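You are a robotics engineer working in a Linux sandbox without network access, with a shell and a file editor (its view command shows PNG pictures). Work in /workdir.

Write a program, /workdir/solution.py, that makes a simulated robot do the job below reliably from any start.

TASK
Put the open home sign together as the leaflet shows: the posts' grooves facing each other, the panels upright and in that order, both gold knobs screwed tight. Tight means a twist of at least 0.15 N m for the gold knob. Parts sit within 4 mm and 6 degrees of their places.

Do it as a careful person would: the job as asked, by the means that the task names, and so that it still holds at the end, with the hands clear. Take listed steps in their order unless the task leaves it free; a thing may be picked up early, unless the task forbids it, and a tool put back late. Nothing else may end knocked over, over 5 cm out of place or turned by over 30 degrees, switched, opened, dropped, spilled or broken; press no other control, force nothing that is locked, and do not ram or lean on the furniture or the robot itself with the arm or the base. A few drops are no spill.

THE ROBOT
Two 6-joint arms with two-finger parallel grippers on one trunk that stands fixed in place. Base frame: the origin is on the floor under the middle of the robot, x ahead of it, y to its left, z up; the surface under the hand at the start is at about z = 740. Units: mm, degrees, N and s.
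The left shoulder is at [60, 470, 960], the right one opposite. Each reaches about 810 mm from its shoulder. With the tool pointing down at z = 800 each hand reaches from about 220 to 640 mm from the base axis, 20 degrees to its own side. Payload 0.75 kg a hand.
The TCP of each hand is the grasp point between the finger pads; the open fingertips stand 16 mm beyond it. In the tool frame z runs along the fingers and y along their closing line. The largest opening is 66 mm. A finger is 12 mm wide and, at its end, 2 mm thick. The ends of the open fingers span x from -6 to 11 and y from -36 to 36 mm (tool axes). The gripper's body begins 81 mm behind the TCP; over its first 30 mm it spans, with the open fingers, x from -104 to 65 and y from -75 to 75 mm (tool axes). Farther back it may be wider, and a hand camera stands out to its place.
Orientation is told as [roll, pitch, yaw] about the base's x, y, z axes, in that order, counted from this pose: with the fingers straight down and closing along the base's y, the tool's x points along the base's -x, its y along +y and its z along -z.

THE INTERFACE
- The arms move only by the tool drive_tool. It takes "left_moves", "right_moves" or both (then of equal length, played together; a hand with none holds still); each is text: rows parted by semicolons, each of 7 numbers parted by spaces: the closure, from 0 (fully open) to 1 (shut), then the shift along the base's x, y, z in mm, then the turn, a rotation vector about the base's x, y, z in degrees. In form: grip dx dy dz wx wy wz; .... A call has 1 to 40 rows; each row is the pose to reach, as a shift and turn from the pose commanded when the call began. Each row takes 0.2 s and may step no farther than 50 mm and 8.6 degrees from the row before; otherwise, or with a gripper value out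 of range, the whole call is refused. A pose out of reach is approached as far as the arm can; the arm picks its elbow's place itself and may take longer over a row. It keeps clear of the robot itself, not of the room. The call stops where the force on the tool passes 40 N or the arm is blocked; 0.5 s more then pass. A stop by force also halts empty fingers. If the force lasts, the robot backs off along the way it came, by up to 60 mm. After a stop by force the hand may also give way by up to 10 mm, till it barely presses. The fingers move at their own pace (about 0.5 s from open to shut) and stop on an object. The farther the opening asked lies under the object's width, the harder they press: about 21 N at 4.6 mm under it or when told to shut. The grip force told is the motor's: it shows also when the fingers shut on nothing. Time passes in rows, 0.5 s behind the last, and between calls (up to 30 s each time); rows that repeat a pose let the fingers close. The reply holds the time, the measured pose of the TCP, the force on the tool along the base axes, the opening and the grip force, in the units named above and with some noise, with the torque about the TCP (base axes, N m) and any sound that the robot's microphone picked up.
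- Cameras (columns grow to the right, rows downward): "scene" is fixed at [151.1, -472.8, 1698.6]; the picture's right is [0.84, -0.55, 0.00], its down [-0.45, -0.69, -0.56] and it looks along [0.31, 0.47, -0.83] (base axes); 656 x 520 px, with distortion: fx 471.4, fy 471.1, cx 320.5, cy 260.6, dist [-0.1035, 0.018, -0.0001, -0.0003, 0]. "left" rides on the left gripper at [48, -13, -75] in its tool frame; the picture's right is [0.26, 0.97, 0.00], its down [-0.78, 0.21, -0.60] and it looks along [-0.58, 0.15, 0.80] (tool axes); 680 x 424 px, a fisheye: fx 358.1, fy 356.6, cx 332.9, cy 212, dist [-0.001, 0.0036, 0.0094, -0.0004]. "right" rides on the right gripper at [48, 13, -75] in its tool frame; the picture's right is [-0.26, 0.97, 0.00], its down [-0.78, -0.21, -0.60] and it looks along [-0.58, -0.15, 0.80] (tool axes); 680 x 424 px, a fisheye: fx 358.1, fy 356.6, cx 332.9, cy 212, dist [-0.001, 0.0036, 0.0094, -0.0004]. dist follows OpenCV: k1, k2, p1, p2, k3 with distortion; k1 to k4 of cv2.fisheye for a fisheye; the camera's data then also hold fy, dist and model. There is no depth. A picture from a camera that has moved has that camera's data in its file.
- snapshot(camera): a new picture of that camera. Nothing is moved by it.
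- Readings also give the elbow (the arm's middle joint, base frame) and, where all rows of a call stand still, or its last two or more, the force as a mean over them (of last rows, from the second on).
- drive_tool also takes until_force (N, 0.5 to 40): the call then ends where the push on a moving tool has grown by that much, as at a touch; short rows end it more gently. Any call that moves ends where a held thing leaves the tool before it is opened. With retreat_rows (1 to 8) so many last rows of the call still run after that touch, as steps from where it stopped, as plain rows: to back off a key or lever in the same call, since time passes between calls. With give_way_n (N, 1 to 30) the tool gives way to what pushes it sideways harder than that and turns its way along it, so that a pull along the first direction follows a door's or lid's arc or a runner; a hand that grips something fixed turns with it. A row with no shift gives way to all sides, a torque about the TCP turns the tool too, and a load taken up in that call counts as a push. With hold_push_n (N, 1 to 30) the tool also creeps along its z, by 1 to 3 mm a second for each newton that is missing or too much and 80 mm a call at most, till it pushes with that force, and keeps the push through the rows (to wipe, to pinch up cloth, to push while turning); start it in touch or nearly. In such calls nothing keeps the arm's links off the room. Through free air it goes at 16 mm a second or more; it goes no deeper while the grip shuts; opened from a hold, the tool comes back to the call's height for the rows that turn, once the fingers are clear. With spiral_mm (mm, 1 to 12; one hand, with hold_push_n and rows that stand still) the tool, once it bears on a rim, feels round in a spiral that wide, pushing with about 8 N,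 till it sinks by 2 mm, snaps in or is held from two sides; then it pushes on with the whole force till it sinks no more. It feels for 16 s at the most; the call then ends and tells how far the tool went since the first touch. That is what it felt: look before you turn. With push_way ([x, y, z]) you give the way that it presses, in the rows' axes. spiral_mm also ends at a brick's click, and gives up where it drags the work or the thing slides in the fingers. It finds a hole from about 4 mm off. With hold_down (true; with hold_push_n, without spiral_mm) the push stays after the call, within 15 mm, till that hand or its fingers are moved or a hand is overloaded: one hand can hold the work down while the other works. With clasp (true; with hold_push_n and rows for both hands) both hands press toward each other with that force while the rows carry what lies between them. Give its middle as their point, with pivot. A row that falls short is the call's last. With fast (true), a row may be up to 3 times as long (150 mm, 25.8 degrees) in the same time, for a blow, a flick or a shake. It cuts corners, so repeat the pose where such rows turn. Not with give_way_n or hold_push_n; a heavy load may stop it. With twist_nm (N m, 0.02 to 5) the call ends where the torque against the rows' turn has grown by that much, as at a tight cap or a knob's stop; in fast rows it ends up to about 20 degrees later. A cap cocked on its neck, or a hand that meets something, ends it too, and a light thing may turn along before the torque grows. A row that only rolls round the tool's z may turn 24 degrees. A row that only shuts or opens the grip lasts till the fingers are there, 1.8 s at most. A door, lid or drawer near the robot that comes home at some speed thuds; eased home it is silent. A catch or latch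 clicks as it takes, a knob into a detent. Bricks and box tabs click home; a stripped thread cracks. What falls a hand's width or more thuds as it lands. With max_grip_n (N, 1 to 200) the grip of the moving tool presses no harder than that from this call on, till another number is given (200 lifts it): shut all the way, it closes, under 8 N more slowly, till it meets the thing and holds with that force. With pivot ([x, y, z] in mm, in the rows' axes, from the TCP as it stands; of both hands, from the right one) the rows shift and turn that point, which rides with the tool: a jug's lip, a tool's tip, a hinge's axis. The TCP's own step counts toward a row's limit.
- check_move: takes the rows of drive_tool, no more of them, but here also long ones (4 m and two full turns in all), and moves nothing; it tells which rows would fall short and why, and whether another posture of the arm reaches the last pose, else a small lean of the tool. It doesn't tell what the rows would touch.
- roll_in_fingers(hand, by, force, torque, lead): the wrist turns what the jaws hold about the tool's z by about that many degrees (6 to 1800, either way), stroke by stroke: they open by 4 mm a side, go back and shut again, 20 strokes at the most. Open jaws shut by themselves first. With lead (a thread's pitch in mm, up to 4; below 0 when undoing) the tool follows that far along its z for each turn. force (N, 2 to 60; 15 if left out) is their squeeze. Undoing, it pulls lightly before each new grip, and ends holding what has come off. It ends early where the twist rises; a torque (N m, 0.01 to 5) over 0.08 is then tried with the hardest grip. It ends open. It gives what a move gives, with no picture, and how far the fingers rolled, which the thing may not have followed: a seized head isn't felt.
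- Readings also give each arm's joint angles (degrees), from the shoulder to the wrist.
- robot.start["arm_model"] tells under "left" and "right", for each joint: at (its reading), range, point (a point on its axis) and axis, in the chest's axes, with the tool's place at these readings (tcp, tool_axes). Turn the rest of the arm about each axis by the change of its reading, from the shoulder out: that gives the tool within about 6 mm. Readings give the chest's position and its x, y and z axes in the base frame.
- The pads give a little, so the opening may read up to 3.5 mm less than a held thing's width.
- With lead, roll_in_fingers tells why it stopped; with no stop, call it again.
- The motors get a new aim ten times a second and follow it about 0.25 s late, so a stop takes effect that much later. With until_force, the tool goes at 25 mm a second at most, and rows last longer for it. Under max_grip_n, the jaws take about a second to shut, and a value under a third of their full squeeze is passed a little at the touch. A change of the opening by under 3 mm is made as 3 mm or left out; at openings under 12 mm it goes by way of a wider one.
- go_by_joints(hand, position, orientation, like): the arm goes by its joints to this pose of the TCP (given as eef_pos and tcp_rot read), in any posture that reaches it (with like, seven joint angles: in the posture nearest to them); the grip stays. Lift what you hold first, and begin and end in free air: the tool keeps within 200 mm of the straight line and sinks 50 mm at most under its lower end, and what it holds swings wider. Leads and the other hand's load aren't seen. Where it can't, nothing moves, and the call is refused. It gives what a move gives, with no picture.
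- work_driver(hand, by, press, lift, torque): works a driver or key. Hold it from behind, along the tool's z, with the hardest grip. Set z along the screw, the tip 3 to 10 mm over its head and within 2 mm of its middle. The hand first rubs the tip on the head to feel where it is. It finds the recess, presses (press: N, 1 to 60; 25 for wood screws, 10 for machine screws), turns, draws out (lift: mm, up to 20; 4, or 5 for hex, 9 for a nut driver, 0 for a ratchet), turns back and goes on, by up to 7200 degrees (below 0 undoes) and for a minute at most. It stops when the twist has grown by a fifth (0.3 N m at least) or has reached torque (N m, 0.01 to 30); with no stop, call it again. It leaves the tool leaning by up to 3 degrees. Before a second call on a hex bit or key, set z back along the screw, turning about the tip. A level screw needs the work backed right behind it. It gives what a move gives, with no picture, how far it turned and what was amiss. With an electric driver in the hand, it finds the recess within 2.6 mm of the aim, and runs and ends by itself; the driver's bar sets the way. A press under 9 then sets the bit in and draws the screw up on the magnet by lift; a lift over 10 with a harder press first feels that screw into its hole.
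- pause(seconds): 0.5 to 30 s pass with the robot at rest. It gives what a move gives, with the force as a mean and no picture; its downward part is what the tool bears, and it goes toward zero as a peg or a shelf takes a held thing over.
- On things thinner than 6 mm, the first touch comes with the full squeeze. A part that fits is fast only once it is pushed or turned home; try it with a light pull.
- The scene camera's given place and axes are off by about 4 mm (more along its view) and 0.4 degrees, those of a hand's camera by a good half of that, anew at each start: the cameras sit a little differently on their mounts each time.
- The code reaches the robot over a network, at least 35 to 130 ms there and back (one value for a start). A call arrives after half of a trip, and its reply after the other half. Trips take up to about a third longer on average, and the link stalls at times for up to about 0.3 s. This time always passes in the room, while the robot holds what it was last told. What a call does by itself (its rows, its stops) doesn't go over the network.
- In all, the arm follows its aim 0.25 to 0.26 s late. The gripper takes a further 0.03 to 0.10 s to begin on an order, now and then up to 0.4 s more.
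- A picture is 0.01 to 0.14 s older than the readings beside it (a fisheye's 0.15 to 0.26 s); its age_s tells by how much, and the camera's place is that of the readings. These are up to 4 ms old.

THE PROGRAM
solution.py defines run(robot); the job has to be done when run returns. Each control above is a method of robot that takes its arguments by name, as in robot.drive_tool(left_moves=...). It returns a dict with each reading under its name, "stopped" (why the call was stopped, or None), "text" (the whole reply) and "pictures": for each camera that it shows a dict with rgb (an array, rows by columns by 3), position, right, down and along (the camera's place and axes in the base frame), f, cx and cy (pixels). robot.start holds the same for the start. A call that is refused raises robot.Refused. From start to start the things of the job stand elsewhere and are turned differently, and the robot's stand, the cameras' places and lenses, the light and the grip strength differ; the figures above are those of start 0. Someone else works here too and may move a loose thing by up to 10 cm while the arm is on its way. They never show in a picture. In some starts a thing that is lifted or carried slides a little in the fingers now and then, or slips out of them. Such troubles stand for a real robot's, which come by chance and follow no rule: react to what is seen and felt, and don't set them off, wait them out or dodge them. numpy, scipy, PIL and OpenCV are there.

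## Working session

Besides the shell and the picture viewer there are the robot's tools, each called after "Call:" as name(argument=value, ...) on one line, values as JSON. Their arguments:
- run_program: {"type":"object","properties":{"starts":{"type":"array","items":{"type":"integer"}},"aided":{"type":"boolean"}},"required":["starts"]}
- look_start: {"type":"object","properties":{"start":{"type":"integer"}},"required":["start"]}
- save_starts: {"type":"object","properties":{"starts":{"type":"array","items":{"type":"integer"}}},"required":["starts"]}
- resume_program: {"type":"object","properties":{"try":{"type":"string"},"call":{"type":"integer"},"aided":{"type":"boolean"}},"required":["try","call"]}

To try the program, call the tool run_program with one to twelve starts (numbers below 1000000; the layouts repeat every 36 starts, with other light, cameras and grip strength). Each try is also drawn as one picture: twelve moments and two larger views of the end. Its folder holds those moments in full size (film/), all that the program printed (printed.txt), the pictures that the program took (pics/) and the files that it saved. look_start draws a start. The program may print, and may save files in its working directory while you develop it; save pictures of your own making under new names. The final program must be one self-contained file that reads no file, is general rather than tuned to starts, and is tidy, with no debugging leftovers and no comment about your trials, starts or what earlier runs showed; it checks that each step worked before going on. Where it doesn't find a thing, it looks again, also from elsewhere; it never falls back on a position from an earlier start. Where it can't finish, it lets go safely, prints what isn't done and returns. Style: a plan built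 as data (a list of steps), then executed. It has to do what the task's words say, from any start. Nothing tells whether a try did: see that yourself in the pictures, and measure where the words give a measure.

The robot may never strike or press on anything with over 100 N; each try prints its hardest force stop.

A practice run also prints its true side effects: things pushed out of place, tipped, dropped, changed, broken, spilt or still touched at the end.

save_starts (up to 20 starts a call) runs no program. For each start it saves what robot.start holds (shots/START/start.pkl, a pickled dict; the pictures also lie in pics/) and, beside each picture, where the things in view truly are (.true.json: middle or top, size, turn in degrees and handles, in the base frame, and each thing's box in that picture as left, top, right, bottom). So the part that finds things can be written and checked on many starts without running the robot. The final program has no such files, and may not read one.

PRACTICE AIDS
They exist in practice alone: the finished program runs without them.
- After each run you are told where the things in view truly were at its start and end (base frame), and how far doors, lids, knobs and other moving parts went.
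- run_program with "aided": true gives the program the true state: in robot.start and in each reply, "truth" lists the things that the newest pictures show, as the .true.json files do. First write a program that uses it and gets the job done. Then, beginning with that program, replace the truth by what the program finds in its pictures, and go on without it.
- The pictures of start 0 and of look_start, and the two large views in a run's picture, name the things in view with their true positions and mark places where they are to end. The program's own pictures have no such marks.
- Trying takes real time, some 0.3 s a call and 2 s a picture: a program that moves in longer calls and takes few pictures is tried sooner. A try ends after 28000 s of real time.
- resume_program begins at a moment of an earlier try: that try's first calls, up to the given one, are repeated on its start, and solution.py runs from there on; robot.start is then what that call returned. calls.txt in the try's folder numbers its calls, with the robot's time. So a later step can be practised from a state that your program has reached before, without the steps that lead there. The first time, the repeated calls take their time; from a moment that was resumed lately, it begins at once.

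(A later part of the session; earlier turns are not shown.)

Call:
run_program(starts=[12,13,14,15,16,17,18,19,20,21,22,23], aided=true)

```text
start 12: the program ran to its end; ended at 2076 s after 950 calls; force stops 0; side effects: none; picture: runs/023_start12/film.png
truly, at the start (base frame, mm): black sign foot middle [428.0, -85.0, 752.0], turned 177.0 degrees; white grooved post middle [335.0, 61.0, 833.0], turned -65.0 degrees; white grooved post middle [408.0, 95.0, 833.0], turned -65.0 degrees; white times panel middle [399.0, -430.0, 764.0], turned -77.0 degrees; blue sale panel middle [516.0, -403.0, 782.0], turned -77.0 degrees; red open home panel middle [458.0, -417.0, 766.0], turned -77.0 degrees; white top rail middle [444.0, 293.0, 746.0], turned -9.0 degrees; gold knob middle [509.0, -201.0, 754.0], turned -19.0 degrees; gold knob middle [605.0, -212.0, 754.0], turned 58.0 degrees; post block middle [372.0, 78.0, 754.0], turned -65.0 degrees; panel stand middle [458.0, -417.0, 749.0], turned -77.0 degrees
truly, at the end (base frame, mm): black sign foot middle [361.0, -72.0, 752.0], turned 174.0 degrees; white grooved post middle [459.0, -82.0, 836.0], turned 172.0 degrees; white grooved post middle [261.0, -61.0, 834.0], turned -7.0 degrees; white times panel middle [361.0, -72.0, 781.0], turned -6.0 degrees; blue sale panel middle [360.0, -71.0, 831.0], turned -6.0 degrees; red open home panel middle [360.0, -71.0, 883.0], turned -6.0 degrees; white top rail middle [359.0, -71.0, 908.0], turned 174.0 degrees; gold knob middle [458.0, -81.0, 930.0], turned 166.0 degrees; gold knob middle [260.0, -60.0, 928.0], turned -93.0 degrees
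ALL DONE | caught 0 moved 0 calls 950 tows 1 trouble 4

start 13: the program ran to its end; ended at 1661 s after 724 calls; force stops 0; side effects: none; picture: runs/023_start13/film.png
truly, at the start (base frame, mm): black sign foot middle [403.0, -69.0, 752.0], turned -74.0 degrees; white grooved post middle [490.0, 164.0, 833.0], turned -77.0 degrees; white grooved post middle [568.0, 182.0, 833.0], turned -77.0 degrees; white times panel middle [312.0, -358.0, 764.0], turned -87.0 degrees; blue sale panel middle [431.0, -352.0, 782.0], turned -87.0 degrees; red open home panel middle [372.0, -355.0, 766.0], turned -87.0 degrees; white top rail middle [409.0, 338.0, 746.0], turned -30.0 degrees; gold knob middle [342.0, 165.0, 754.0], turned -180.0 degrees; gold knob middle [575.0, -145.0, 754.0], turned -13.0 degrees; panel stand middle [372.0, -355.0, 749.0], turned -87.0 degrees; post block middle [529.0, 173.0, 754.0], turned -77.0 degrees; sign leaflet middle [756.0, -154.0, 873.0], turned -102.0 degrees
truly, at the end (base frame, mm): black sign foot middle [403.0, -69.0, 752.0], turned -74.0 degrees; white grooved post middle [376.0, 27.0, 834.0], turned -76.0 degrees; white grooved post middle [430.0, -165.0, 834.0], turned 104.0 degrees; white times panel middle [403.0, -69.0, 780.0], turned -74.0 degrees; blue sale panel middle [403.0, -69.0, 830.0], turned -74.0 degrees; red open home panel middle [403.0, -69.0, 882.0], turned -74.0 degrees; white top rail middle [403.0, -69.0, 907.0], turned 106.0 degrees; gold knob middle [376.0, 27.0, 927.0], turned -55.0 degrees; gold knob middle [429.0, -165.0, 927.0], turned -127.0 degrees
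ALL DONE | caught 0 moved 0 calls 724 tows 0 trouble 1

start 14: the program ran to its end; ended at 1887 s after 850 calls; force stops 0; side effects: none; picture: runs/023_start14/film.png
truly, at the start (base frame, mm): black sign foot middle [428.0, 37.0, 752.0], turned -176.0 degrees; white grooved post middle [444.0, 257.0, 833.0], turned -85.0 degrees; white grooved post middle [523.0, 264.0, 833.0], turned -85.0 degrees; white times panel middle [473.0, -259.0, 764.0], turned -105.0 degrees; blue sale panel middle [588.0, -291.0, 782.0], turned -105.0 degrees; red open home panel middle [531.0, -275.0, 766.0], turned -105.0 degrees; white top rail middle [490.0, 374.0, 746.0], turned -162.0 degrees; gold knob middle [503.0, -66.0, 754.0], turned 161.0 degrees; gold knob middle [403.0, 140.0, 754.0], turned -100.0 degrees; post block middle [484.0, 260.0, 754.0], turned -85.0 degrees; panel stand middle [531.0, -275.0, 749.0], turned -105.0 degrees
truly, at the end (base frame, mm): black sign foot middle [359.0, -32.0, 752.0], turned -101.0 degrees; white grooved post middle [341.0, -131.0, 834.0], turned 79.0 degrees; white grooved post middle [378.0, 65.0, 836.0], turned -103.0 degrees; white times panel middle [359.0, -32.0, 781.0], turned -101.0 degrees; blue sale panel middle [359.0, -33.0, 831.0], turned -101.0 degrees; red open home panel middle [360.0, -34.0, 883.0], turned -101.0 degrees; white top rail middle [360.0, -34.0, 908.0], turned 79.0 degrees; gold knob middle [341.0, -132.0, 928.0], turned -55.0 degrees; gold knob middle [378.0, 63.0, 930.0], turned -93.0 degrees
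ALL DONE | caught 2 moved 0 calls 850 tows 4 trouble 1

start 15: the program ran to its end; ended at 1503 s after 643 calls; force stops 0; side effects: none; picture: runs/023_start15/film.png
truly, at the start (base frame, mm): black sign foot middle [364.0, -29.0, 752.0], turned -63.0 degrees; white grooved post middle [346.0, 242.0, 833.0], turned -75.0 degrees; white grooved post middle [423.0, 263.0, 833.0], turned -75.0 degrees; white times panel middle [316.0, -322.0, 764.0], turned -102.0 degrees; blue sale panel middle [434.0, -347.0, 782.0], turned -102.0 degrees; red open home panel middle [375.0, -334.0, 766.0], turned -102.0 degrees; white top rail middle [433.0, 428.0, 746.0], turned -14.0 degrees; gold knob middle [476.0, 166.0, 754.0], turned 12.0 degrees; gold knob middle [501.0, 78.0, 754.0], turned -98.0 degrees; post block middle [384.0, 252.0, 754.0], turned -75.0 degrees; panel stand middle [375.0, -334.0, 749.0], turned -102.0 degrees; sign leaflet middle [759.0, 97.0, 873.0], turned -106.0 degrees
truly, at the end (base frame, mm): black sign foot middle [364.0, -29.0, 752.0], turned -63.0 degrees; white grooved post middle [320.0, 60.0, 833.0], turned -64.0 degrees; white grooved post middle [409.0, -118.0, 833.0], turned 116.0 degrees; white times panel middle [365.0, -29.0, 780.0], turned 117.0 degrees; blue sale panel middle [364.0, -29.0, 830.0], turned 117.0 degrees; red open home panel middle [365.0, -29.0, 882.0], turned 117.0 degrees; white top rail middle [364.0, -30.0, 907.0], turned -63.0 degrees; gold knob middle [320.0, 60.0, 927.0], turned 115.0 degrees; gold knob middle [409.0, -118.0, 927.0], turned 125.0 degrees
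ALL DONE | caught 0 moved 0 calls 643 tows 0 trouble 0

start 16: the program ran to its end; ended at 1699 s after 725 calls; force stops 0; side effects: none; picture: runs/023_start16/film.png
truly, at the start (base frame, mm): black sign foot middle [470.0, -35.0, 752.0], turned 115.0 degrees; white grooved post middle [321.0, 225.0, 833.0], turned -77.0 degrees; white grooved post middle [399.0, 243.0, 833.0], turned -77.0 degrees; white times panel middle [442.0, -337.0, 764.0], turned -67.0 degrees; blue sale panel middle [552.0, -290.0, 782.0], turned -67.0 degrees; red open home panel middle [497.0, -314.0, 766.0], turned -67.0 degrees; white top rail middle [527.0, 412.0, 746.0], turned 67.0 degrees; gold knob middle [300.0, -136.0, 754.0], turned -100.0 degrees; gold knob middle [364.0, -335.0, 754.0], turned -156.0 degrees; post block middle [360.0, 234.0, 754.0], turned -77.0 degrees; panel stand middle [497.0, -314.0, 749.0], turned -67.0 degrees
truly, at the end (base frame, mm): black sign foot middle [362.0, -44.0, 752.0], turned 141.0 degrees; white grooved post middle [284.0, 19.0, 834.0], turned -41.0 degrees; white grooved post middle [439.0, -107.0, 834.0], turned 139.0 degrees; white times panel middle [361.0, -44.0, 780.0], turned -39.0 degrees; blue sale panel middle [362.0, -44.0, 830.0], turned -39.0 degrees; red open home panel middle [362.0, -44.0, 882.0], turned -39.0 degrees; white top rail middle [362.0, -45.0, 907.0], turned 141.0 degrees; gold knob middle [284.0, 19.0, 928.0], turned -163.0 degrees; gold knob middle [440.0, -107.0, 927.0], turned 8.0 degrees
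ALL DONE | caught 0 moved 0 calls 725 tows 2 trouble 1

start 17: the program ran to its end; ended at 2120 s after 1001 calls; force stops 0; side effects: none; picture: runs/023_start17/film.png
truly, at the start (base frame, mm): black sign foot middle [468.0, 13.0, 752.0], turned -158.0 degrees; white grooved post middle [470.0, 235.0, 833.0], turned -90.0 degrees; white grooved post middle [550.0, 235.0, 833.0], turned -90.0 degrees; white times panel middle [475.0, -304.0, 764.0], turned -76.0 degrees; blue sale panel middle [592.0, -276.0, 782.0], turned -76.0 degrees; red open home panel middle [534.0, -290.0, 766.0], turned -76.0 degrees; white top rail middle [507.0, 409.0, 746.0], turned -136.0 degrees; gold knob middle [360.0, 161.0, 754.0], turned -23.0 degrees; gold knob middle [566.0, 147.0, 754.0], turned 111.0 degrees; post block middle [510.0, 235.0, 754.0], turned -90.0 degrees; panel stand middle [534.0, -290.0, 749.0], turned -76.0 degrees
truly, at the end (base frame, mm): black sign foot middle [372.0, -36.0, 752.0], turned -107.0 degrees; white grooved post middle [341.0, -130.0, 834.0], turned 73.0 degrees; white grooved post middle [401.0, 60.0, 834.0], turned -109.0 degrees; white times panel middle [371.0, -36.0, 780.0], turned -107.0 degrees; blue sale panel middle [371.0, -35.0, 830.0], turned -107.0 degrees; red open home panel middle [371.0, -35.0, 882.0], turned -107.0 degrees; white top rail middle [370.0, -34.0, 907.0], turned 72.0 degrees; gold knob middle [340.0, -130.0, 928.0], turned 160.0 degrees; gold knob middle [400.0, 60.0, 928.0], turned 65.0 degrees
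ALL DONE | caught 0 moved 0 calls 1001 tows 3 trouble 2

start 18: the program ran to its end; ended at 1827 s after 805 calls; force stops 0; side effects: none; picture: runs/023_start18/film.png
truly, at the start (base frame, mm): black sign foot middle [499.0, -71.0, 752.0], turned 83.0 degrees; white grooved post middle [439.0, 145.0, 833.0], turned -84.0 degrees; white grooved post middle [518.0, 154.0, 833.0], turned -84.0 degrees; white times panel middle [376.0, -450.0, 764.0], turned -61.0 degrees; blue sale panel middle [481.0, -392.0, 782.0], turned -61.0 degrees; red open home panel middle [428.0, -421.0, 766.0], turned -61.0 degrees; white top rail middle [501.0, 319.0, 746.0], turned -42.0 degrees; gold knob middle [347.0, 0.0, 754.0], turned -131.0 degrees; gold knob middle [337.0, -90.0, 754.0], turned 138.0 degrees; post block middle [478.0, 149.0, 754.0], turned -84.0 degrees; panel stand middle [428.0, -421.0, 749.0], turned -61.0 degrees
truly, at the end (base frame, mm): black sign foot middle [370.0, -63.0, 752.0], turned 105.0 degrees; white grooved post middle [395.0, -160.0, 833.0], turned 103.0 degrees; white grooved post middle [344.0, 34.0, 833.0], turned -77.0 degrees; white times panel middle [370.0, -63.0, 780.0], turned -75.0 degrees; blue sale panel middle [370.0, -63.0, 830.0], turned -75.0 degrees; red open home panel middle [370.0, -63.0, 882.0], turned -75.0 degrees; white top rail middle [369.0, -63.0, 907.0], turned -75.0 degrees; gold knob middle [344.0, 34.0, 927.0], turned -29.0 degrees; gold knob middle [395.0, -160.0, 927.0], turned 119.0 degrees
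ALL DONE | caught 0 moved 1 calls 805 tows 2 trouble 1

start 19: the program ran to its end; ended at 1537 s after 697 calls; force stops 0; side effects: none; picture: runs/023_start19/film.png
truly, at the start (base frame, mm): black sign foot middle [576.0, 63.0, 752.0], turned -93.0 degrees; white grooved post middle [489.0, 291.0, 833.0], turned -101.0 degrees; white grooved post middle [568.0, 275.0, 833.0], turned -101.0 degrees; white times panel middle [430.0, -160.0, 764.0], turned -116.0 degrees; blue sale panel middle [538.0, -213.0, 782.0], turned -116.0 degrees; red open home panel middle [484.0, -187.0, 766.0], turned -116.0 degrees; white top rail middle [459.0, 465.0, 746.0], turned -114.0 degrees; gold knob middle [437.0, 115.0, 754.0], turned -87.0 degrees; gold knob middle [487.0, 153.0, 754.0], turned 164.0 degrees; post block middle [529.0, 283.0, 754.0], turned -101.0 degrees; panel stand middle [484.0, -187.0, 749.0], turned -116.0 degrees
truly, at the end (base frame, mm): black sign foot middle [396.0, 61.0, 752.0], turned -92.0 degrees; white grooved post middle [394.0, -39.0, 833.0], turned 87.0 degrees; white grooved post middle [399.0, 161.0, 833.0], turned -93.0 degrees; white times panel middle [396.0, 61.0, 780.0], turned -92.0 degrees; blue sale panel middle [396.0, 61.0, 830.0], turned -92.0 degrees; red open home panel middle [396.0, 61.0, 882.0], turned -91.0 degrees; white top rail middle [397.0, 61.0, 907.0], turned -92.0 degrees; gold knob middle [394.0, -39.0, 927.0], turned 133.0 degrees; gold knob middle [399.0, 161.0, 927.0], turned 121.0 degrees
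ALL DONE | caught 0 moved 0 calls 697 tows 2 trouble 0

start 20: the program ran to its end; ended at 1727 s after 792 calls; force stops 0; side effects: none; picture: runs/023_start20/film.png
truly, at the start (base frame, mm): black sign foot middle [454.0, 31.0, 752.0], turned 7.0 degrees; white grooved post middle [330.0, 183.0, 833.0], turned -102.0 degrees; white grooved post middle [408.0, 166.0, 833.0], turned -102.0 degrees; white times panel middle [495.0, -236.0, 764.0], turned -109.0 degrees; blue sale panel middle [609.0, -276.0, 782.0], turned -109.0 degrees; red open home panel middle [552.0, -256.0, 766.0], turned -109.0 degrees; white top rail middle [581.0, 478.0, 746.0], turned -71.0 degrees; gold knob middle [296.0, -158.0, 754.0], turned 78.0 degrees; gold knob middle [495.0, 162.0, 754.0], turned -111.0 degrees; post block middle [369.0, 174.0, 754.0], turned -102.0 degrees
truly, at the end (base frame, mm): black sign foot middle [352.0, -73.0, 752.0], turned 77.0 degrees; white grooved post middle [331.0, -170.0, 833.0], turned 77.0 degrees; white grooved post middle [374.0, 25.0, 833.0], turned -102.0 degrees; white times panel middle [352.0, -73.0, 780.0], turned -102.0 degrees; blue sale panel middle [352.0, -72.0, 830.0], turned -102.0 degrees; red open home panel middle [352.0, -73.0, 882.0], turned -102.0 degrees; white top rail middle [352.0, -72.0, 907.0], turned -103.0 degrees; gold knob middle [331.0, -170.0, 927.0], turned -88.0 degrees; gold knob middle [374.0, 25.0, 927.0], turned -153.0 degrees
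ALL DONE | caught 0 moved 0 calls 792 tows 3 trouble 1

start 21: the program ran to its end; ended at 2459 s after 1185 calls; force stops 0; side effects: sign rail is still touched; picture: runs/023_start21/film.png
truly, at the start (base frame, mm): black sign foot middle [404.0, -59.0, 752.0], turned -127.0 degrees; white grooved post middle [470.0, 160.0, 833.0], turned -62.0 degrees; white grooved post middle [541.0, 197.0, 833.0], turned -62.0 degrees; white times panel middle [436.0, -452.0, 764.0], turned -64.0 degrees; blue sale panel middle [544.0, -399.0, 782.0], turned -64.0 degrees; red open home panel middle [490.0, -425.0, 766.0], turned -64.0 degrees; white top rail middle [487.0, 334.0, 746.0], turned 12.0 degrees; gold knob middle [573.0, -103.0, 754.0], turned -132.0 degrees; gold knob middle [385.0, -250.0, 754.0], turned 66.0 degrees; post block middle [505.0, 178.0, 754.0], turned -62.0 degrees; panel stand middle [490.0, -425.0, 749.0], turned -64.0 degrees
truly, at the end (base frame, mm): black sign foot middle [350.0, -29.0, 752.0], turned -102.0 degrees; white grooved post middle [330.0, -131.0, 834.0], turned 78.0 degrees; white grooved post middle [373.0, 71.0, 834.0], turned -102.0 degrees; white times panel middle [351.0, -30.0, 781.0], turned 78.0 degrees; blue sale panel middle [352.0, -32.0, 831.0], turned 77.0 degrees; red open home panel middle [355.0, -32.0, 883.0], turned 78.0 degrees; white top rail middle [353.0, -33.0, 940.0], turned 78.0 degrees; gold knob middle [309.0, 180.0, 754.0], turned -139.0 degrees; gold knob middle [385.0, -250.0, 754.0], turned 66.0 degrees; post block middle [505.0, 179.0, 754.0], turned -62.0 degrees; sign leaflet middle [780.0, -13.0, 873.0], turned -97.0 degrees
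GAVE UP at 9 | caught 30 moved 0 calls 1185 tows 1 trouble 5

start 22: the program ran to its end; ended at 2038 s after 840 calls; force stops 0; side effects: none; picture: runs/023_start22/film.png
truly, at the start (base frame, mm): black sign foot middle [465.0, -62.0, 752.0], turned 64.0 degrees; white grooved post middle [426.0, 194.0, 833.0], turned -97.0 degrees; white grooved post middle [506.0, 185.0, 833.0], turned -97.0 degrees; white times panel middle [422.0, -357.0, 764.0], turned -107.0 degrees; blue sale panel middle [536.0, -392.0, 782.0], turned -107.0 degrees; red open home panel middle [479.0, -374.0, 766.0], turned -107.0 degrees; white top rail middle [347.0, 329.0, 746.0], turned 153.0 degrees; gold knob middle [264.0, 135.0, 754.0], turned -104.0 degrees; gold knob middle [333.0, -351.0, 754.0], turned -26.0 degrees; post block middle [466.0, 190.0, 754.0], turned -97.0 degrees; panel stand middle [479.0, -374.0, 749.0], turned -107.0 degrees
truly, at the end (base frame, mm): black sign foot middle [325.0, -1.0, 752.0], turned 73.0 degrees; white grooved post middle [295.0, -97.0, 833.0], turned 71.0 degrees; white grooved post middle [354.0, 94.0, 833.0], turned -109.0 degrees; white times panel middle [325.0, -2.0, 780.0], turned -107.0 degrees; blue sale panel middle [325.0, -2.0, 830.0], turned -107.0 degrees; red open home panel middle [325.0, -1.0, 882.0], turned -107.0 degrees; white top rail middle [324.0, -1.0, 907.0], turned -107.0 degrees; gold knob middle [354.0, 94.0, 927.0], turned -165.0 degrees; gold knob middle [295.0, -97.0, 927.0], turned -8.0 degrees
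ALL DONE | caught 0 moved 0 calls 840 tows 2 trouble 2

start 23: the program ran to its end; ended at 1680 s after 717 calls; force stops 0; side effects: none; picture: runs/023_start23/film.png
truly, at the start (base frame, mm): black sign foot middle [488.0, 89.0, 752.0], turned 144.0 degrees; white grooved post middle [337.0, 303.0, 833.0], turned -94.0 degrees; white grooved post middle [416.0, 297.0, 833.0], turned -94.0 degrees; white times panel middle [419.0, -246.0, 764.0], turned -93.0 degrees; blue sale panel middle [539.0, -252.0, 782.0], turned -93.0 degrees; red open home panel middle [479.0, -249.0, 766.0], turned -93.0 degrees; white top rail middle [432.0, 420.0, 746.0], turned -22.0 degrees; gold knob middle [370.0, -115.0, 754.0], turned 106.0 degrees; gold knob middle [310.0, 156.0, 754.0], turned -97.0 degrees; post block middle [377.0, 300.0, 754.0], turned -94.0 degrees; panel stand middle [479.0, -249.0, 749.0], turned -93.0 degrees; sign leaflet middle [757.0, 149.0, 873.0], turned -93.0 degrees
truly, at the end (base frame, mm): black sign foot middle [327.0, 65.0, 752.0], turned 93.0 degrees; white grooved post middle [322.0, 164.0, 834.0], turned -88.0 degrees; white grooved post middle [332.0, -35.0, 834.0], turned 91.0 degrees; white times panel middle [327.0, 65.0, 780.0], turned -87.0 degrees; blue sale panel middle [327.0, 65.0, 830.0], turned -87.0 degrees; red open home panel middle [327.0, 65.0, 882.0], turned -87.0 degrees; white top rail middle [327.0, 64.0, 907.0], turned -87.0 degrees; gold knob middle [332.0, -35.0, 928.0], turned 47.0 degrees; gold knob middle [321.0, 164.0, 928.0], turned -4.0 degrees; post block middle [375.0, 301.0, 754.0], turned -94.0 degrees
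ALL DONE | caught 0 moved 0 calls 717 tows 4 trouble 0
```

```bash
cd /workdir && ls && ls runs && wc -l src/* && cat dev/n.sh
```

```text
dev
pics
runs
shots
solution.py
src
src_bak
start0
view
002_start1
004_start4
005_start31
006_start24
007_start24
008_start24
008_start33
008_start7
009_start11
010_start24
010_start7
011_start7
012_start15
013_start15
014_start15
015_start15
016_start15
017_start15
018_start0
018_start1
018_start3
018_start4
019_start0
019_start1
019_start3
019_start4
020_start0
020_start1
020_start10
020_start11
020_start2
020_start3
020_start4
020_start5
020_start6
020_start7
020_start8
020_start9
021_start8
022_start2
022_start25
023_start12
023_start13
023_start14
023_start15
023_start16
023_start17
023_start18
023_start19
023_start20
023_start21
023_start22
023_start23
   110 src/a_base.py
   157 src/b_shapes.py
    74 src/c_kin.py
   136 src/d_belief.py
   298 src/e_vision.py
   185 src/f_arm.py
   267 src/g_cell.py
   148 src/h_find.py
   381 src/i_plan.py
   637 src/j_skills.py
    43 src/z_main.py
  2436 total
#!/bin/bash
# n.sh run from to [exclude]
sed 's/Match(points=\([0-9]*\), share=\([0-9.]\{1,4\}\)[0-9]*)/\1:\2/g; s/  */ /g' /workdir/runs/$1/notes.txt | awk -F'[][]' -v a=$2 -v b=$3 '$2+0>=a && $2+0<=b && /^\[/' | grep -v -E "${4:-drag|found|astray}" | cut -c1-170
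```

```bash
cd /workdir && cat src/a_base.py src/b_shapes.py src/d_belief.py
```

```text
"""Assembles the open home sign: foot, two posts, three panels, top rail, two knobs.

Units are mm, radians and N. A pose is a 4 x 4 matrix in the base frame. The arms' readings are
off by some degrees, so one filter estimates the parts' poses together with the arms' and the
cameras' errors by fitting models of the parts to the pictures. Every fine move is aimed by it.
"""
import heapq
import itertools
from collections import namedtuple

import cv2
import numpy as np
from scipy import ndimage
from scipy.spatial import ConvexHull
from scipy.spatial.transform import Rotation

DEG = np.pi / 180
UP = np.array([0.0, 0.0, 1.0])
SIDES = ("left", "right")


class Trouble(Exception):
    """A step did not work out."""


# ---------------------------------------------------------------- poses

def turn(vector):
    return Rotation.from_rotvec(vector).as_matrix()


def turn_vector(matrix):
    return Rotation.from_matrix(matrix).as_rotvec()


def about_y(angle):
    c, s = np.cos(angle), np.sin(angle)
    return np.array([[c, 0.0, s], [0.0, 1.0, 0.0], [-s, 0.0, c]])


def about_z(angle):
    c, s = np.cos(angle), np.sin(angle)
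    return np.array([[c, -s, 0.0], [s, c, 0.0], [0.0, 0.0, 1.0]])


def frame(place=(0, 0, 0), axes=None):
    pose = np.eye(4)
    pose[:3, 3] = place
    if axes is not None:
        pose[:3, :3] = axes
    return pose


def flat(x, y, z, yaw=0.0):
    return frame((x, y, z), about_z(yaw))


def inverse(pose):
    return frame(-pose[:3, :3].T @ pose[:3, 3], pose[:3, :3].T)


def carry(pose, points):
    return np.asarray(points, float) @ pose[:3, :3].T + pose[:3, 3]


def shifted(pose, by):
    return frame(by) @ pose


def raised(pose, height):
    return shifted(pose, UP * height)


def yaw_of(pose):
    return np.arctan2(pose[1, 0], pose[0, 0])


def lean_of(pose):
    return np.arccos(np.clip(pose[2, 2], -1, 1))


def wrap(angle, period=2 * np.pi):
    return (angle + period / 2) % period - period / 2


def gap(start, goal):
    """Shift and turn that lead from one pose to the other, along the base axes."""
    return np.r_[goal[:3, 3] - start[:3, 3], turn_vector(goal[:3, :3] @ start[:3, :3].T)]


def moved(pose, step):
    return frame(pose[:3, 3] + step[:3], turn(step[3:]) @ pose[:3, :3])


def size(vector):
    return float(np.linalg.norm(vector))


def unit(vectors):
    return vectors / (np.linalg.norm(vectors, axis=-1, keepdims=True) + 1e-12)


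def adjoint(pose):
    """Maps a small motion in the pose's own axes to a twist about the base's origin."""
    out = np.zeros((6, 6))
    out[:3, :3] = out[3:, 3:] = pose[:3, :3]
    out[:3, 3:] = np.cross(pose[:3, 3], pose[:3, :3].T).T
    return out


# ---------------------------------------------------------------- shapes of the parts

TABLE, WHITE, DARK, WOOD, GOLD, RED, BLUE, BRASS, STEEL, ROBOT, PAPER, ROOM, DARK_TOP, WOOD_TOP = range(14)

TABLE_Z = 740.0
FOOT_SIZE = (270.0, 100.0, 24.0)
SOCKET_X = 100.0
SOCKET_FLOOR = 6.0
POST_WIDTH, POST_HEIGHT, STUD_TOP = 20.0, 155.0, 175.0
BLOCK_HOLE_Y, BLOCK_FLOOR = 40.0, 6.0
SLOT_FLOOR = 8.0
BLOCK_SIZE, STAND_SIZE = (70.0, 160.0, 28.0), (120.0, 170.0, 19.0)
PANEL_LENGTH, PANEL_THICKNESS = 189.0, 5.0
PANELS = {"white panel": (WHITE, 32.0, -60.0), "blue panel": (BLUE, 68.0, 60.0),
          "red panel": (RED, 36.0, 0.0)}
RAIL_SIZE = (244.0, 26.0, 12.0)
KNOB_RADIUS, KNOB_HEIGHT = 12.5, 29.0
LEAFLET_WIDTH, LEAFLET_HEIGHT, LEAFLET_LEAN, LEAFLET_DEPTH = 420.0, 265.0, 141.0, 193.0


class Solid:
    """A convex piece of a shape, with its faces and the edges that a picture can show."""

    def __init__(self, points, paint, outlined=True):
        self.points = np.array(points, float)
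        self.paint = paint
        hull = ConvexHull(self.points)
        self.planes = np.unique(hull.equations.round(5), axis=0)
        self.middle = (self.points.min(0) + self.points.max(0)) / 2
        self.radius = np.linalg.norm(self.points - self.middle, axis=1).max()
        self.edges = []
        for face, others in enumerate(hull.neighbors if outlined else []):
            for other in others[others > face]:
                normals = hull.equations[[face, other], :3]
                if normals[0] @ normals[1] < 0.9999:
                    ends = np.intersect1d(hull.simplices[face], hull.simplices[other])
                    self.edges.append(np.vstack([self.points[ends], normals]))
        self.edges = np.reshape(self.edges, (-1, 4, 3))

    def hits(self, origin, rays):
        """Distance along each ray to the solid (inf for a miss) and the normal there."""
        depth, normal = np.full(len(rays), np.inf), np.zeros((len(rays), 3))
        to = self.middle - origin
        near = np.flatnonzero(to @ to - (rays @ to) ** 2 < self.radius ** 2)
        slope = rays[near] @ self.planes[:, :3].T + 1e-12
        reach = -(self.planes[:, :3] @ origin + self.planes[:, 3]) / slope
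        entries = np.where(slope < 0, reach, -np.inf)
        entry = entries.max(1)
        hit = (entry > 0) & (entry < np.where(slope > 0, reach, np.inf).min(1))
        depth[near[hit]] = entry[hit]
        normal[near[hit]] = self.planes[entries[hit].argmax(1), :3]
        return depth, normal

    def distance(self, points):
        """A lower bound of the points' distance from the solid, below 0 inside it."""
        return (points @ self.planes[:, :3].T + self.planes[:, 3]).max(-1)


def box(xs, ys, zs, paint, outlined=True):
    return Solid(list(itertools.product(xs, ys, zs)), paint, outlined)


def slab(length, width, height, paint):
    return box((-length / 2, length / 2), (-width / 2, width / 2), (0, height), paint)


def lathe(profile, paint, x=0.0, sides=20, outlined=True):
    """A round solid from (radius, height) pairs."""
    angles = np.arange(sides) * 2 * np.pi / sides
    return Solid([(x + r * np.cos(a), r * np.sin(a), z) for r, z in profile for a in angles],
                 paint, outlined)


def foot_shape():
    top = FOOT_SIZE[2]
    solids = [slab(*FOOT_SIZE, DARK)]
    for x in (-SOCKET_X, SOCKET_X):
        solids.append(box((x - 16.4, x + 16.4), (-16.4, 16.4), (top - 1, top + 0.05), GOLD))
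        solids.append(box((x - 11, x + 11), (-11, 11), (top - 1, top + 0.1), DARK, False))
    return solids


def post_shape():
    return [slab(POST_WIDTH, POST_WIDTH, POST_HEIGHT, WHITE),
            box((9, 10.05), (-3.5, 3.5), (0, POST_HEIGHT + 0.05), STEEL, False),
            lathe([(3, POST_HEIGHT), (3, STUD_TOP)], STEEL, sides=10, outlined=False)]


def rail_shape():
    top = RAIL_SIZE[2]
    holes = [lathe([(3.6, top - 1), (3.6, top + 0.05)], STEEL, x, 12) for x in (-SOCKET_X, SOCKET_X)]
    return [slab(*RAIL_SIZE, WHITE)] + holes


def knob_shape():
    ball = [(11.5 * np.cos(a), KNOB_HEIGHT - 11.5 + 11.5 * np.sin(a)) for a in np.arange(-30, 90, 19) * DEG]
    return [lathe([(KNOB_RADIUS, 0), (KNOB_RADIUS, 13)], BRASS), lathe(ball, BRASS)]


def leaflet_shape():
    profile = [(0, 0), (LEAFLET_LEAN, LEAFLET_HEIGHT), (LEAFLET_DEPTH, 0)]
    return [Solid([(x * LEAFLET_WIDTH / 2, y, z) for x in (-1, 1) for y, z in profile], PAPER, False)]


def hull_of(solids):
    """The box around some solids."""
    points = np.vstack([solid.points for solid in solids])
    return box(*zip(points.min(0), points.max(0)), ROBOT, False)


def skin(solids, spacing):
    """Points all over the solids' surfaces."""
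    points = []
    for solid in solids:
        for corners in solid.points[ConvexHull(solid.points).simplices]:
            count = int(np.linalg.norm(corners - np.roll(corners, 1, 0), axis=1).max() / spacing * 2) + 1
            shares = np.array([(i, j, count - i - j) for i in range(count + 1) for j in range(count + 1 - i)])
            points.append(shares @ corners / count)
    points = np.vstack([solid.points for solid in solids] + points)
    return points[np.unique(np.round(points / spacing), axis=0, return_index=True)[1]]


SHAPES = {
    "foot": foot_shape(),
    "post": post_shape(),
    "rail": rail_shape(),
    "knob": knob_shape(),
    "block": [slab(*BLOCK_SIZE, WOOD)],
    "stand": [slab(*STAND_SIZE, WOOD)],
    "leaflet": leaflet_shape(),
    **{name: [slab(PANEL_LENGTH, PANEL_THICKNESS, height, paint)]
       for name, (paint, height, _) in PANELS.items()},
}
HULLS = {kind: solids[0] if kind == "leaflet" else hull_of(solids) for kind, solids in SHAPES.items()}
SKINS = {kind: skin([hull], 10) for kind, hull in HULLS.items() if kind != "leaflet"}

FULL_OPENING = 66.0
PAD = np.array([5.0, 0.0, 7.0])
FINGER_ENDS = np.array([(-1.0, 0.0, 15.5), (11.0, 0.0, 16.0)])
FINGER = [
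    [(12, 0, 14), (12, 1.8, 14), (2, 0, 13), (2, 1.8, 13), (23, 5.5, -41), (23, 23, -37),
     (-26, 5.5, -45), (-26, 23, -45), (19, 17, -16), (-15, 17, -20)],
    [(x, y, z) for x, z in [(22, -40), (28, -44), (30, -51), (28, -58), (22, -62), (21, -85),
                            (-22, -85), (-30, -52), (-25, -42)] for y in (6.5, 26.5)],
]
FINGERS = {sign: [Solid(np.multiply(part, (1, sign, 1)), ROBOT, False) for part in FINGER] for sign in (1, -1)}
FINGER_SKINS = {sign: skin(solids, 12) for sign, solids in FINGERS.items()}
HAND = [box((-24, 24), (-77, 77), (-104, -78), ROBOT, False),
        box((-42, 30), (-34, 34), (-235, -100), ROBOT, False),
        box((-108, -40), (-28, 28), (-142, -98), ROBOT, False),
        box((24, 65), (-26, 26), (-100, -72), ROBOT, False)]
UPPER_ARM = [box((-85, 45), (-50, 50), (-40, 345), ROBOT, False)]
FOREARM = [box((-32, 32), (-45, 45), (-30, 330), ROBOT, False)]
DECK = box((-300, 180), (-610, 610), (780, 835), ROBOT, False)
ARM_SKINS = skin(UPPER_ARM, 45), skin(FOREARM, 20), skin(HAND, 15)


# ---------------------------------------------------------------- what is believed about the scene

class Belief:
    """The joint covariance of all estimated poses and errors."""

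    def __init__(self):
        self.cov = np.zeros((0, 0))
        self.nodes = []

    def add(self, node, spread):
        n = len(self.cov)
        self.cov = np.pad(self.cov, (0, len(spread)))
        self.cov[n:, n:] = np.diag(np.square(spread))
        self.nodes.append(node)
        return slice(n, n + len(spread))

    def widen(self, part, spread):
        self.cov[part, part] += np.diag(np.square(spread))

    def fade(self, part, kept, spread):
        """Keeps that share of what is known about the part, and fills up towards spread."""
        self.cov[part, :] *= kept
        self.cov[:, part] *= kept
        self.widen(part, spread * np.sqrt(1 - kept ** 2))

    def root(self):
        """A matrix whose product with its transpose is the covariance."""
        scale = np.sqrt(np.maximum(np.diag(self.cov), 0)) + 1e-9
        values, vectors = np.linalg.eigh(self.cov / np.outer(scale, scale))
        keep = values > 1e-9
        return scale[:, None] * vectors[:, keep] * np.sqrt(values[keep])

    def values(self):
        return [node.value.copy() for node in self.nodes]

    def restore(self, values, change=None):
        for node, value in zip(self.nodes, values):
            node.value = value.copy()
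            if change is not None:
                node.absorb(change[node.part])


class Numbers:
    """Some plain numbers that are estimated."""

    def __init__(self, belief, spread):
        self.value, self.part = np.zeros(len(spread)), belief.add(self, spread)

    def absorb(self, change):
        self.value = self.value + change


class Node:
    """A frame whose pose in its parent's frame is estimated."""

    def __init__(self, belief, parent, value, spread):
        self.belief, self.parent, self.value = belief, parent, value
        self.part = belief.add(self, spread)

    @property
    def pose(self):
        return self.value if self.parent is None else self.parent.pose @ self.value

    @property
    def place(self):
        return self.pose[:3, 3]

    def twists(self):
        """How the frame moves with each estimated quantity."""
        out = np.zeros((6, len(self.belief.cov))) if self.parent is None else self.parent.twists()
        out[:, self.part] += adjoint(self.pose)
        return out

    def absorb(self, change):
        self.value = self.value @ frame(change[:3], turn(change[3:]))

    def hang_on(self, parent):
        """Lets the frame ride with another one from now on, where it is."""
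        pose, twists = self.pose, self.twists()
        if parent is not None:
            twists = twists - parent.twists()
        change = np.eye(len(self.belief.cov))
        change[self.part] = np.linalg.solve(adjoint(pose), twists)
        self.belief.cov = change @ self.belief.cov @ change.T
        self.parent, self.value = parent, pose if parent is None else inverse(parent.pose) @ pose

    def put(self, parent, value, spread):
        self.parent, self.value = parent, value
        self.belief.fade(self.part, 0.0, spread)

    def loosen(self, spread, own=np.eye(4)):
        """Allows for a motion of unknown size, along the axes of a frame that rides with this one."""
        motion = adjoint(own) * spread
        self.belief.cov[self.part, self.part] += motion @ motion.T

    def slopes(self, other, points):
        """How these points of the frame move against the other frame with each estimated quantity."""
        twists = self.twists() - other.twists()
        return np.vstack([twists[:3] + np.cross(twists[3:].T, point).T for point in carry(self.pose, points)])

    def expect(self, other, own, spread):
        """Takes in that the frame own, which rides with this one, lies in the other as far as spread is finite."""
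        miss, known, cov = inverse(self.pose @ own) @ other.pose, np.isfinite(spread), self.belief.cov
        rows = np.linalg.solve(adjoint(self.pose @ own), self.twists() - other.twists())[known]
        gain = cov @ rows.T @ np.linalg.inv(rows @ cov @ rows.T + np.diag(np.square(spread[known])))
        self.belief.restore(self.belief.values(), gain @ np.r_[miss[:3, 3], turn_vector(miss[:3, :3])][known])
        self.belief.cov = cov - gain @ rows @ cov


def spread(shift, degrees):
    return np.r_[np.broadcast_to(shift, 3), np.broadcast_to(degrees, 3) * DEG].astype(float)


class Thing(Node):
    """A part, or something else on the table. Its parent is what holds it."""

    def __init__(self, belief, name, kind):
        super().__init__(belief, None, np.eye(4), np.zeros(6))
        self.name, self.kind, self.solids = name, kind, SHAPES[kind]
        self.hull = HULLS[kind]
        self.known = self.checked = self.seated = False
        self.home = None

    def __repr__(self):
        return self.name

    def jolt(self, share=1.0):
        """Allows for a slide in the fingers, a push along the table or a lift from the seat."""
        if isinstance(self.parent, Arm):
            self.loosen(spread((4, 0.3, 4), (0.7, 5, 0.7)) * share, inverse(self.value) @ frame(PAD))
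        elif self.parent is None:
            self.loosen(spread((9, 9, 0), (0, 0, 0 if self.kind == "knob" else 5)) * share)
        else:
            self.loosen(spread((2, 2, 5), 2.5) * share)
```

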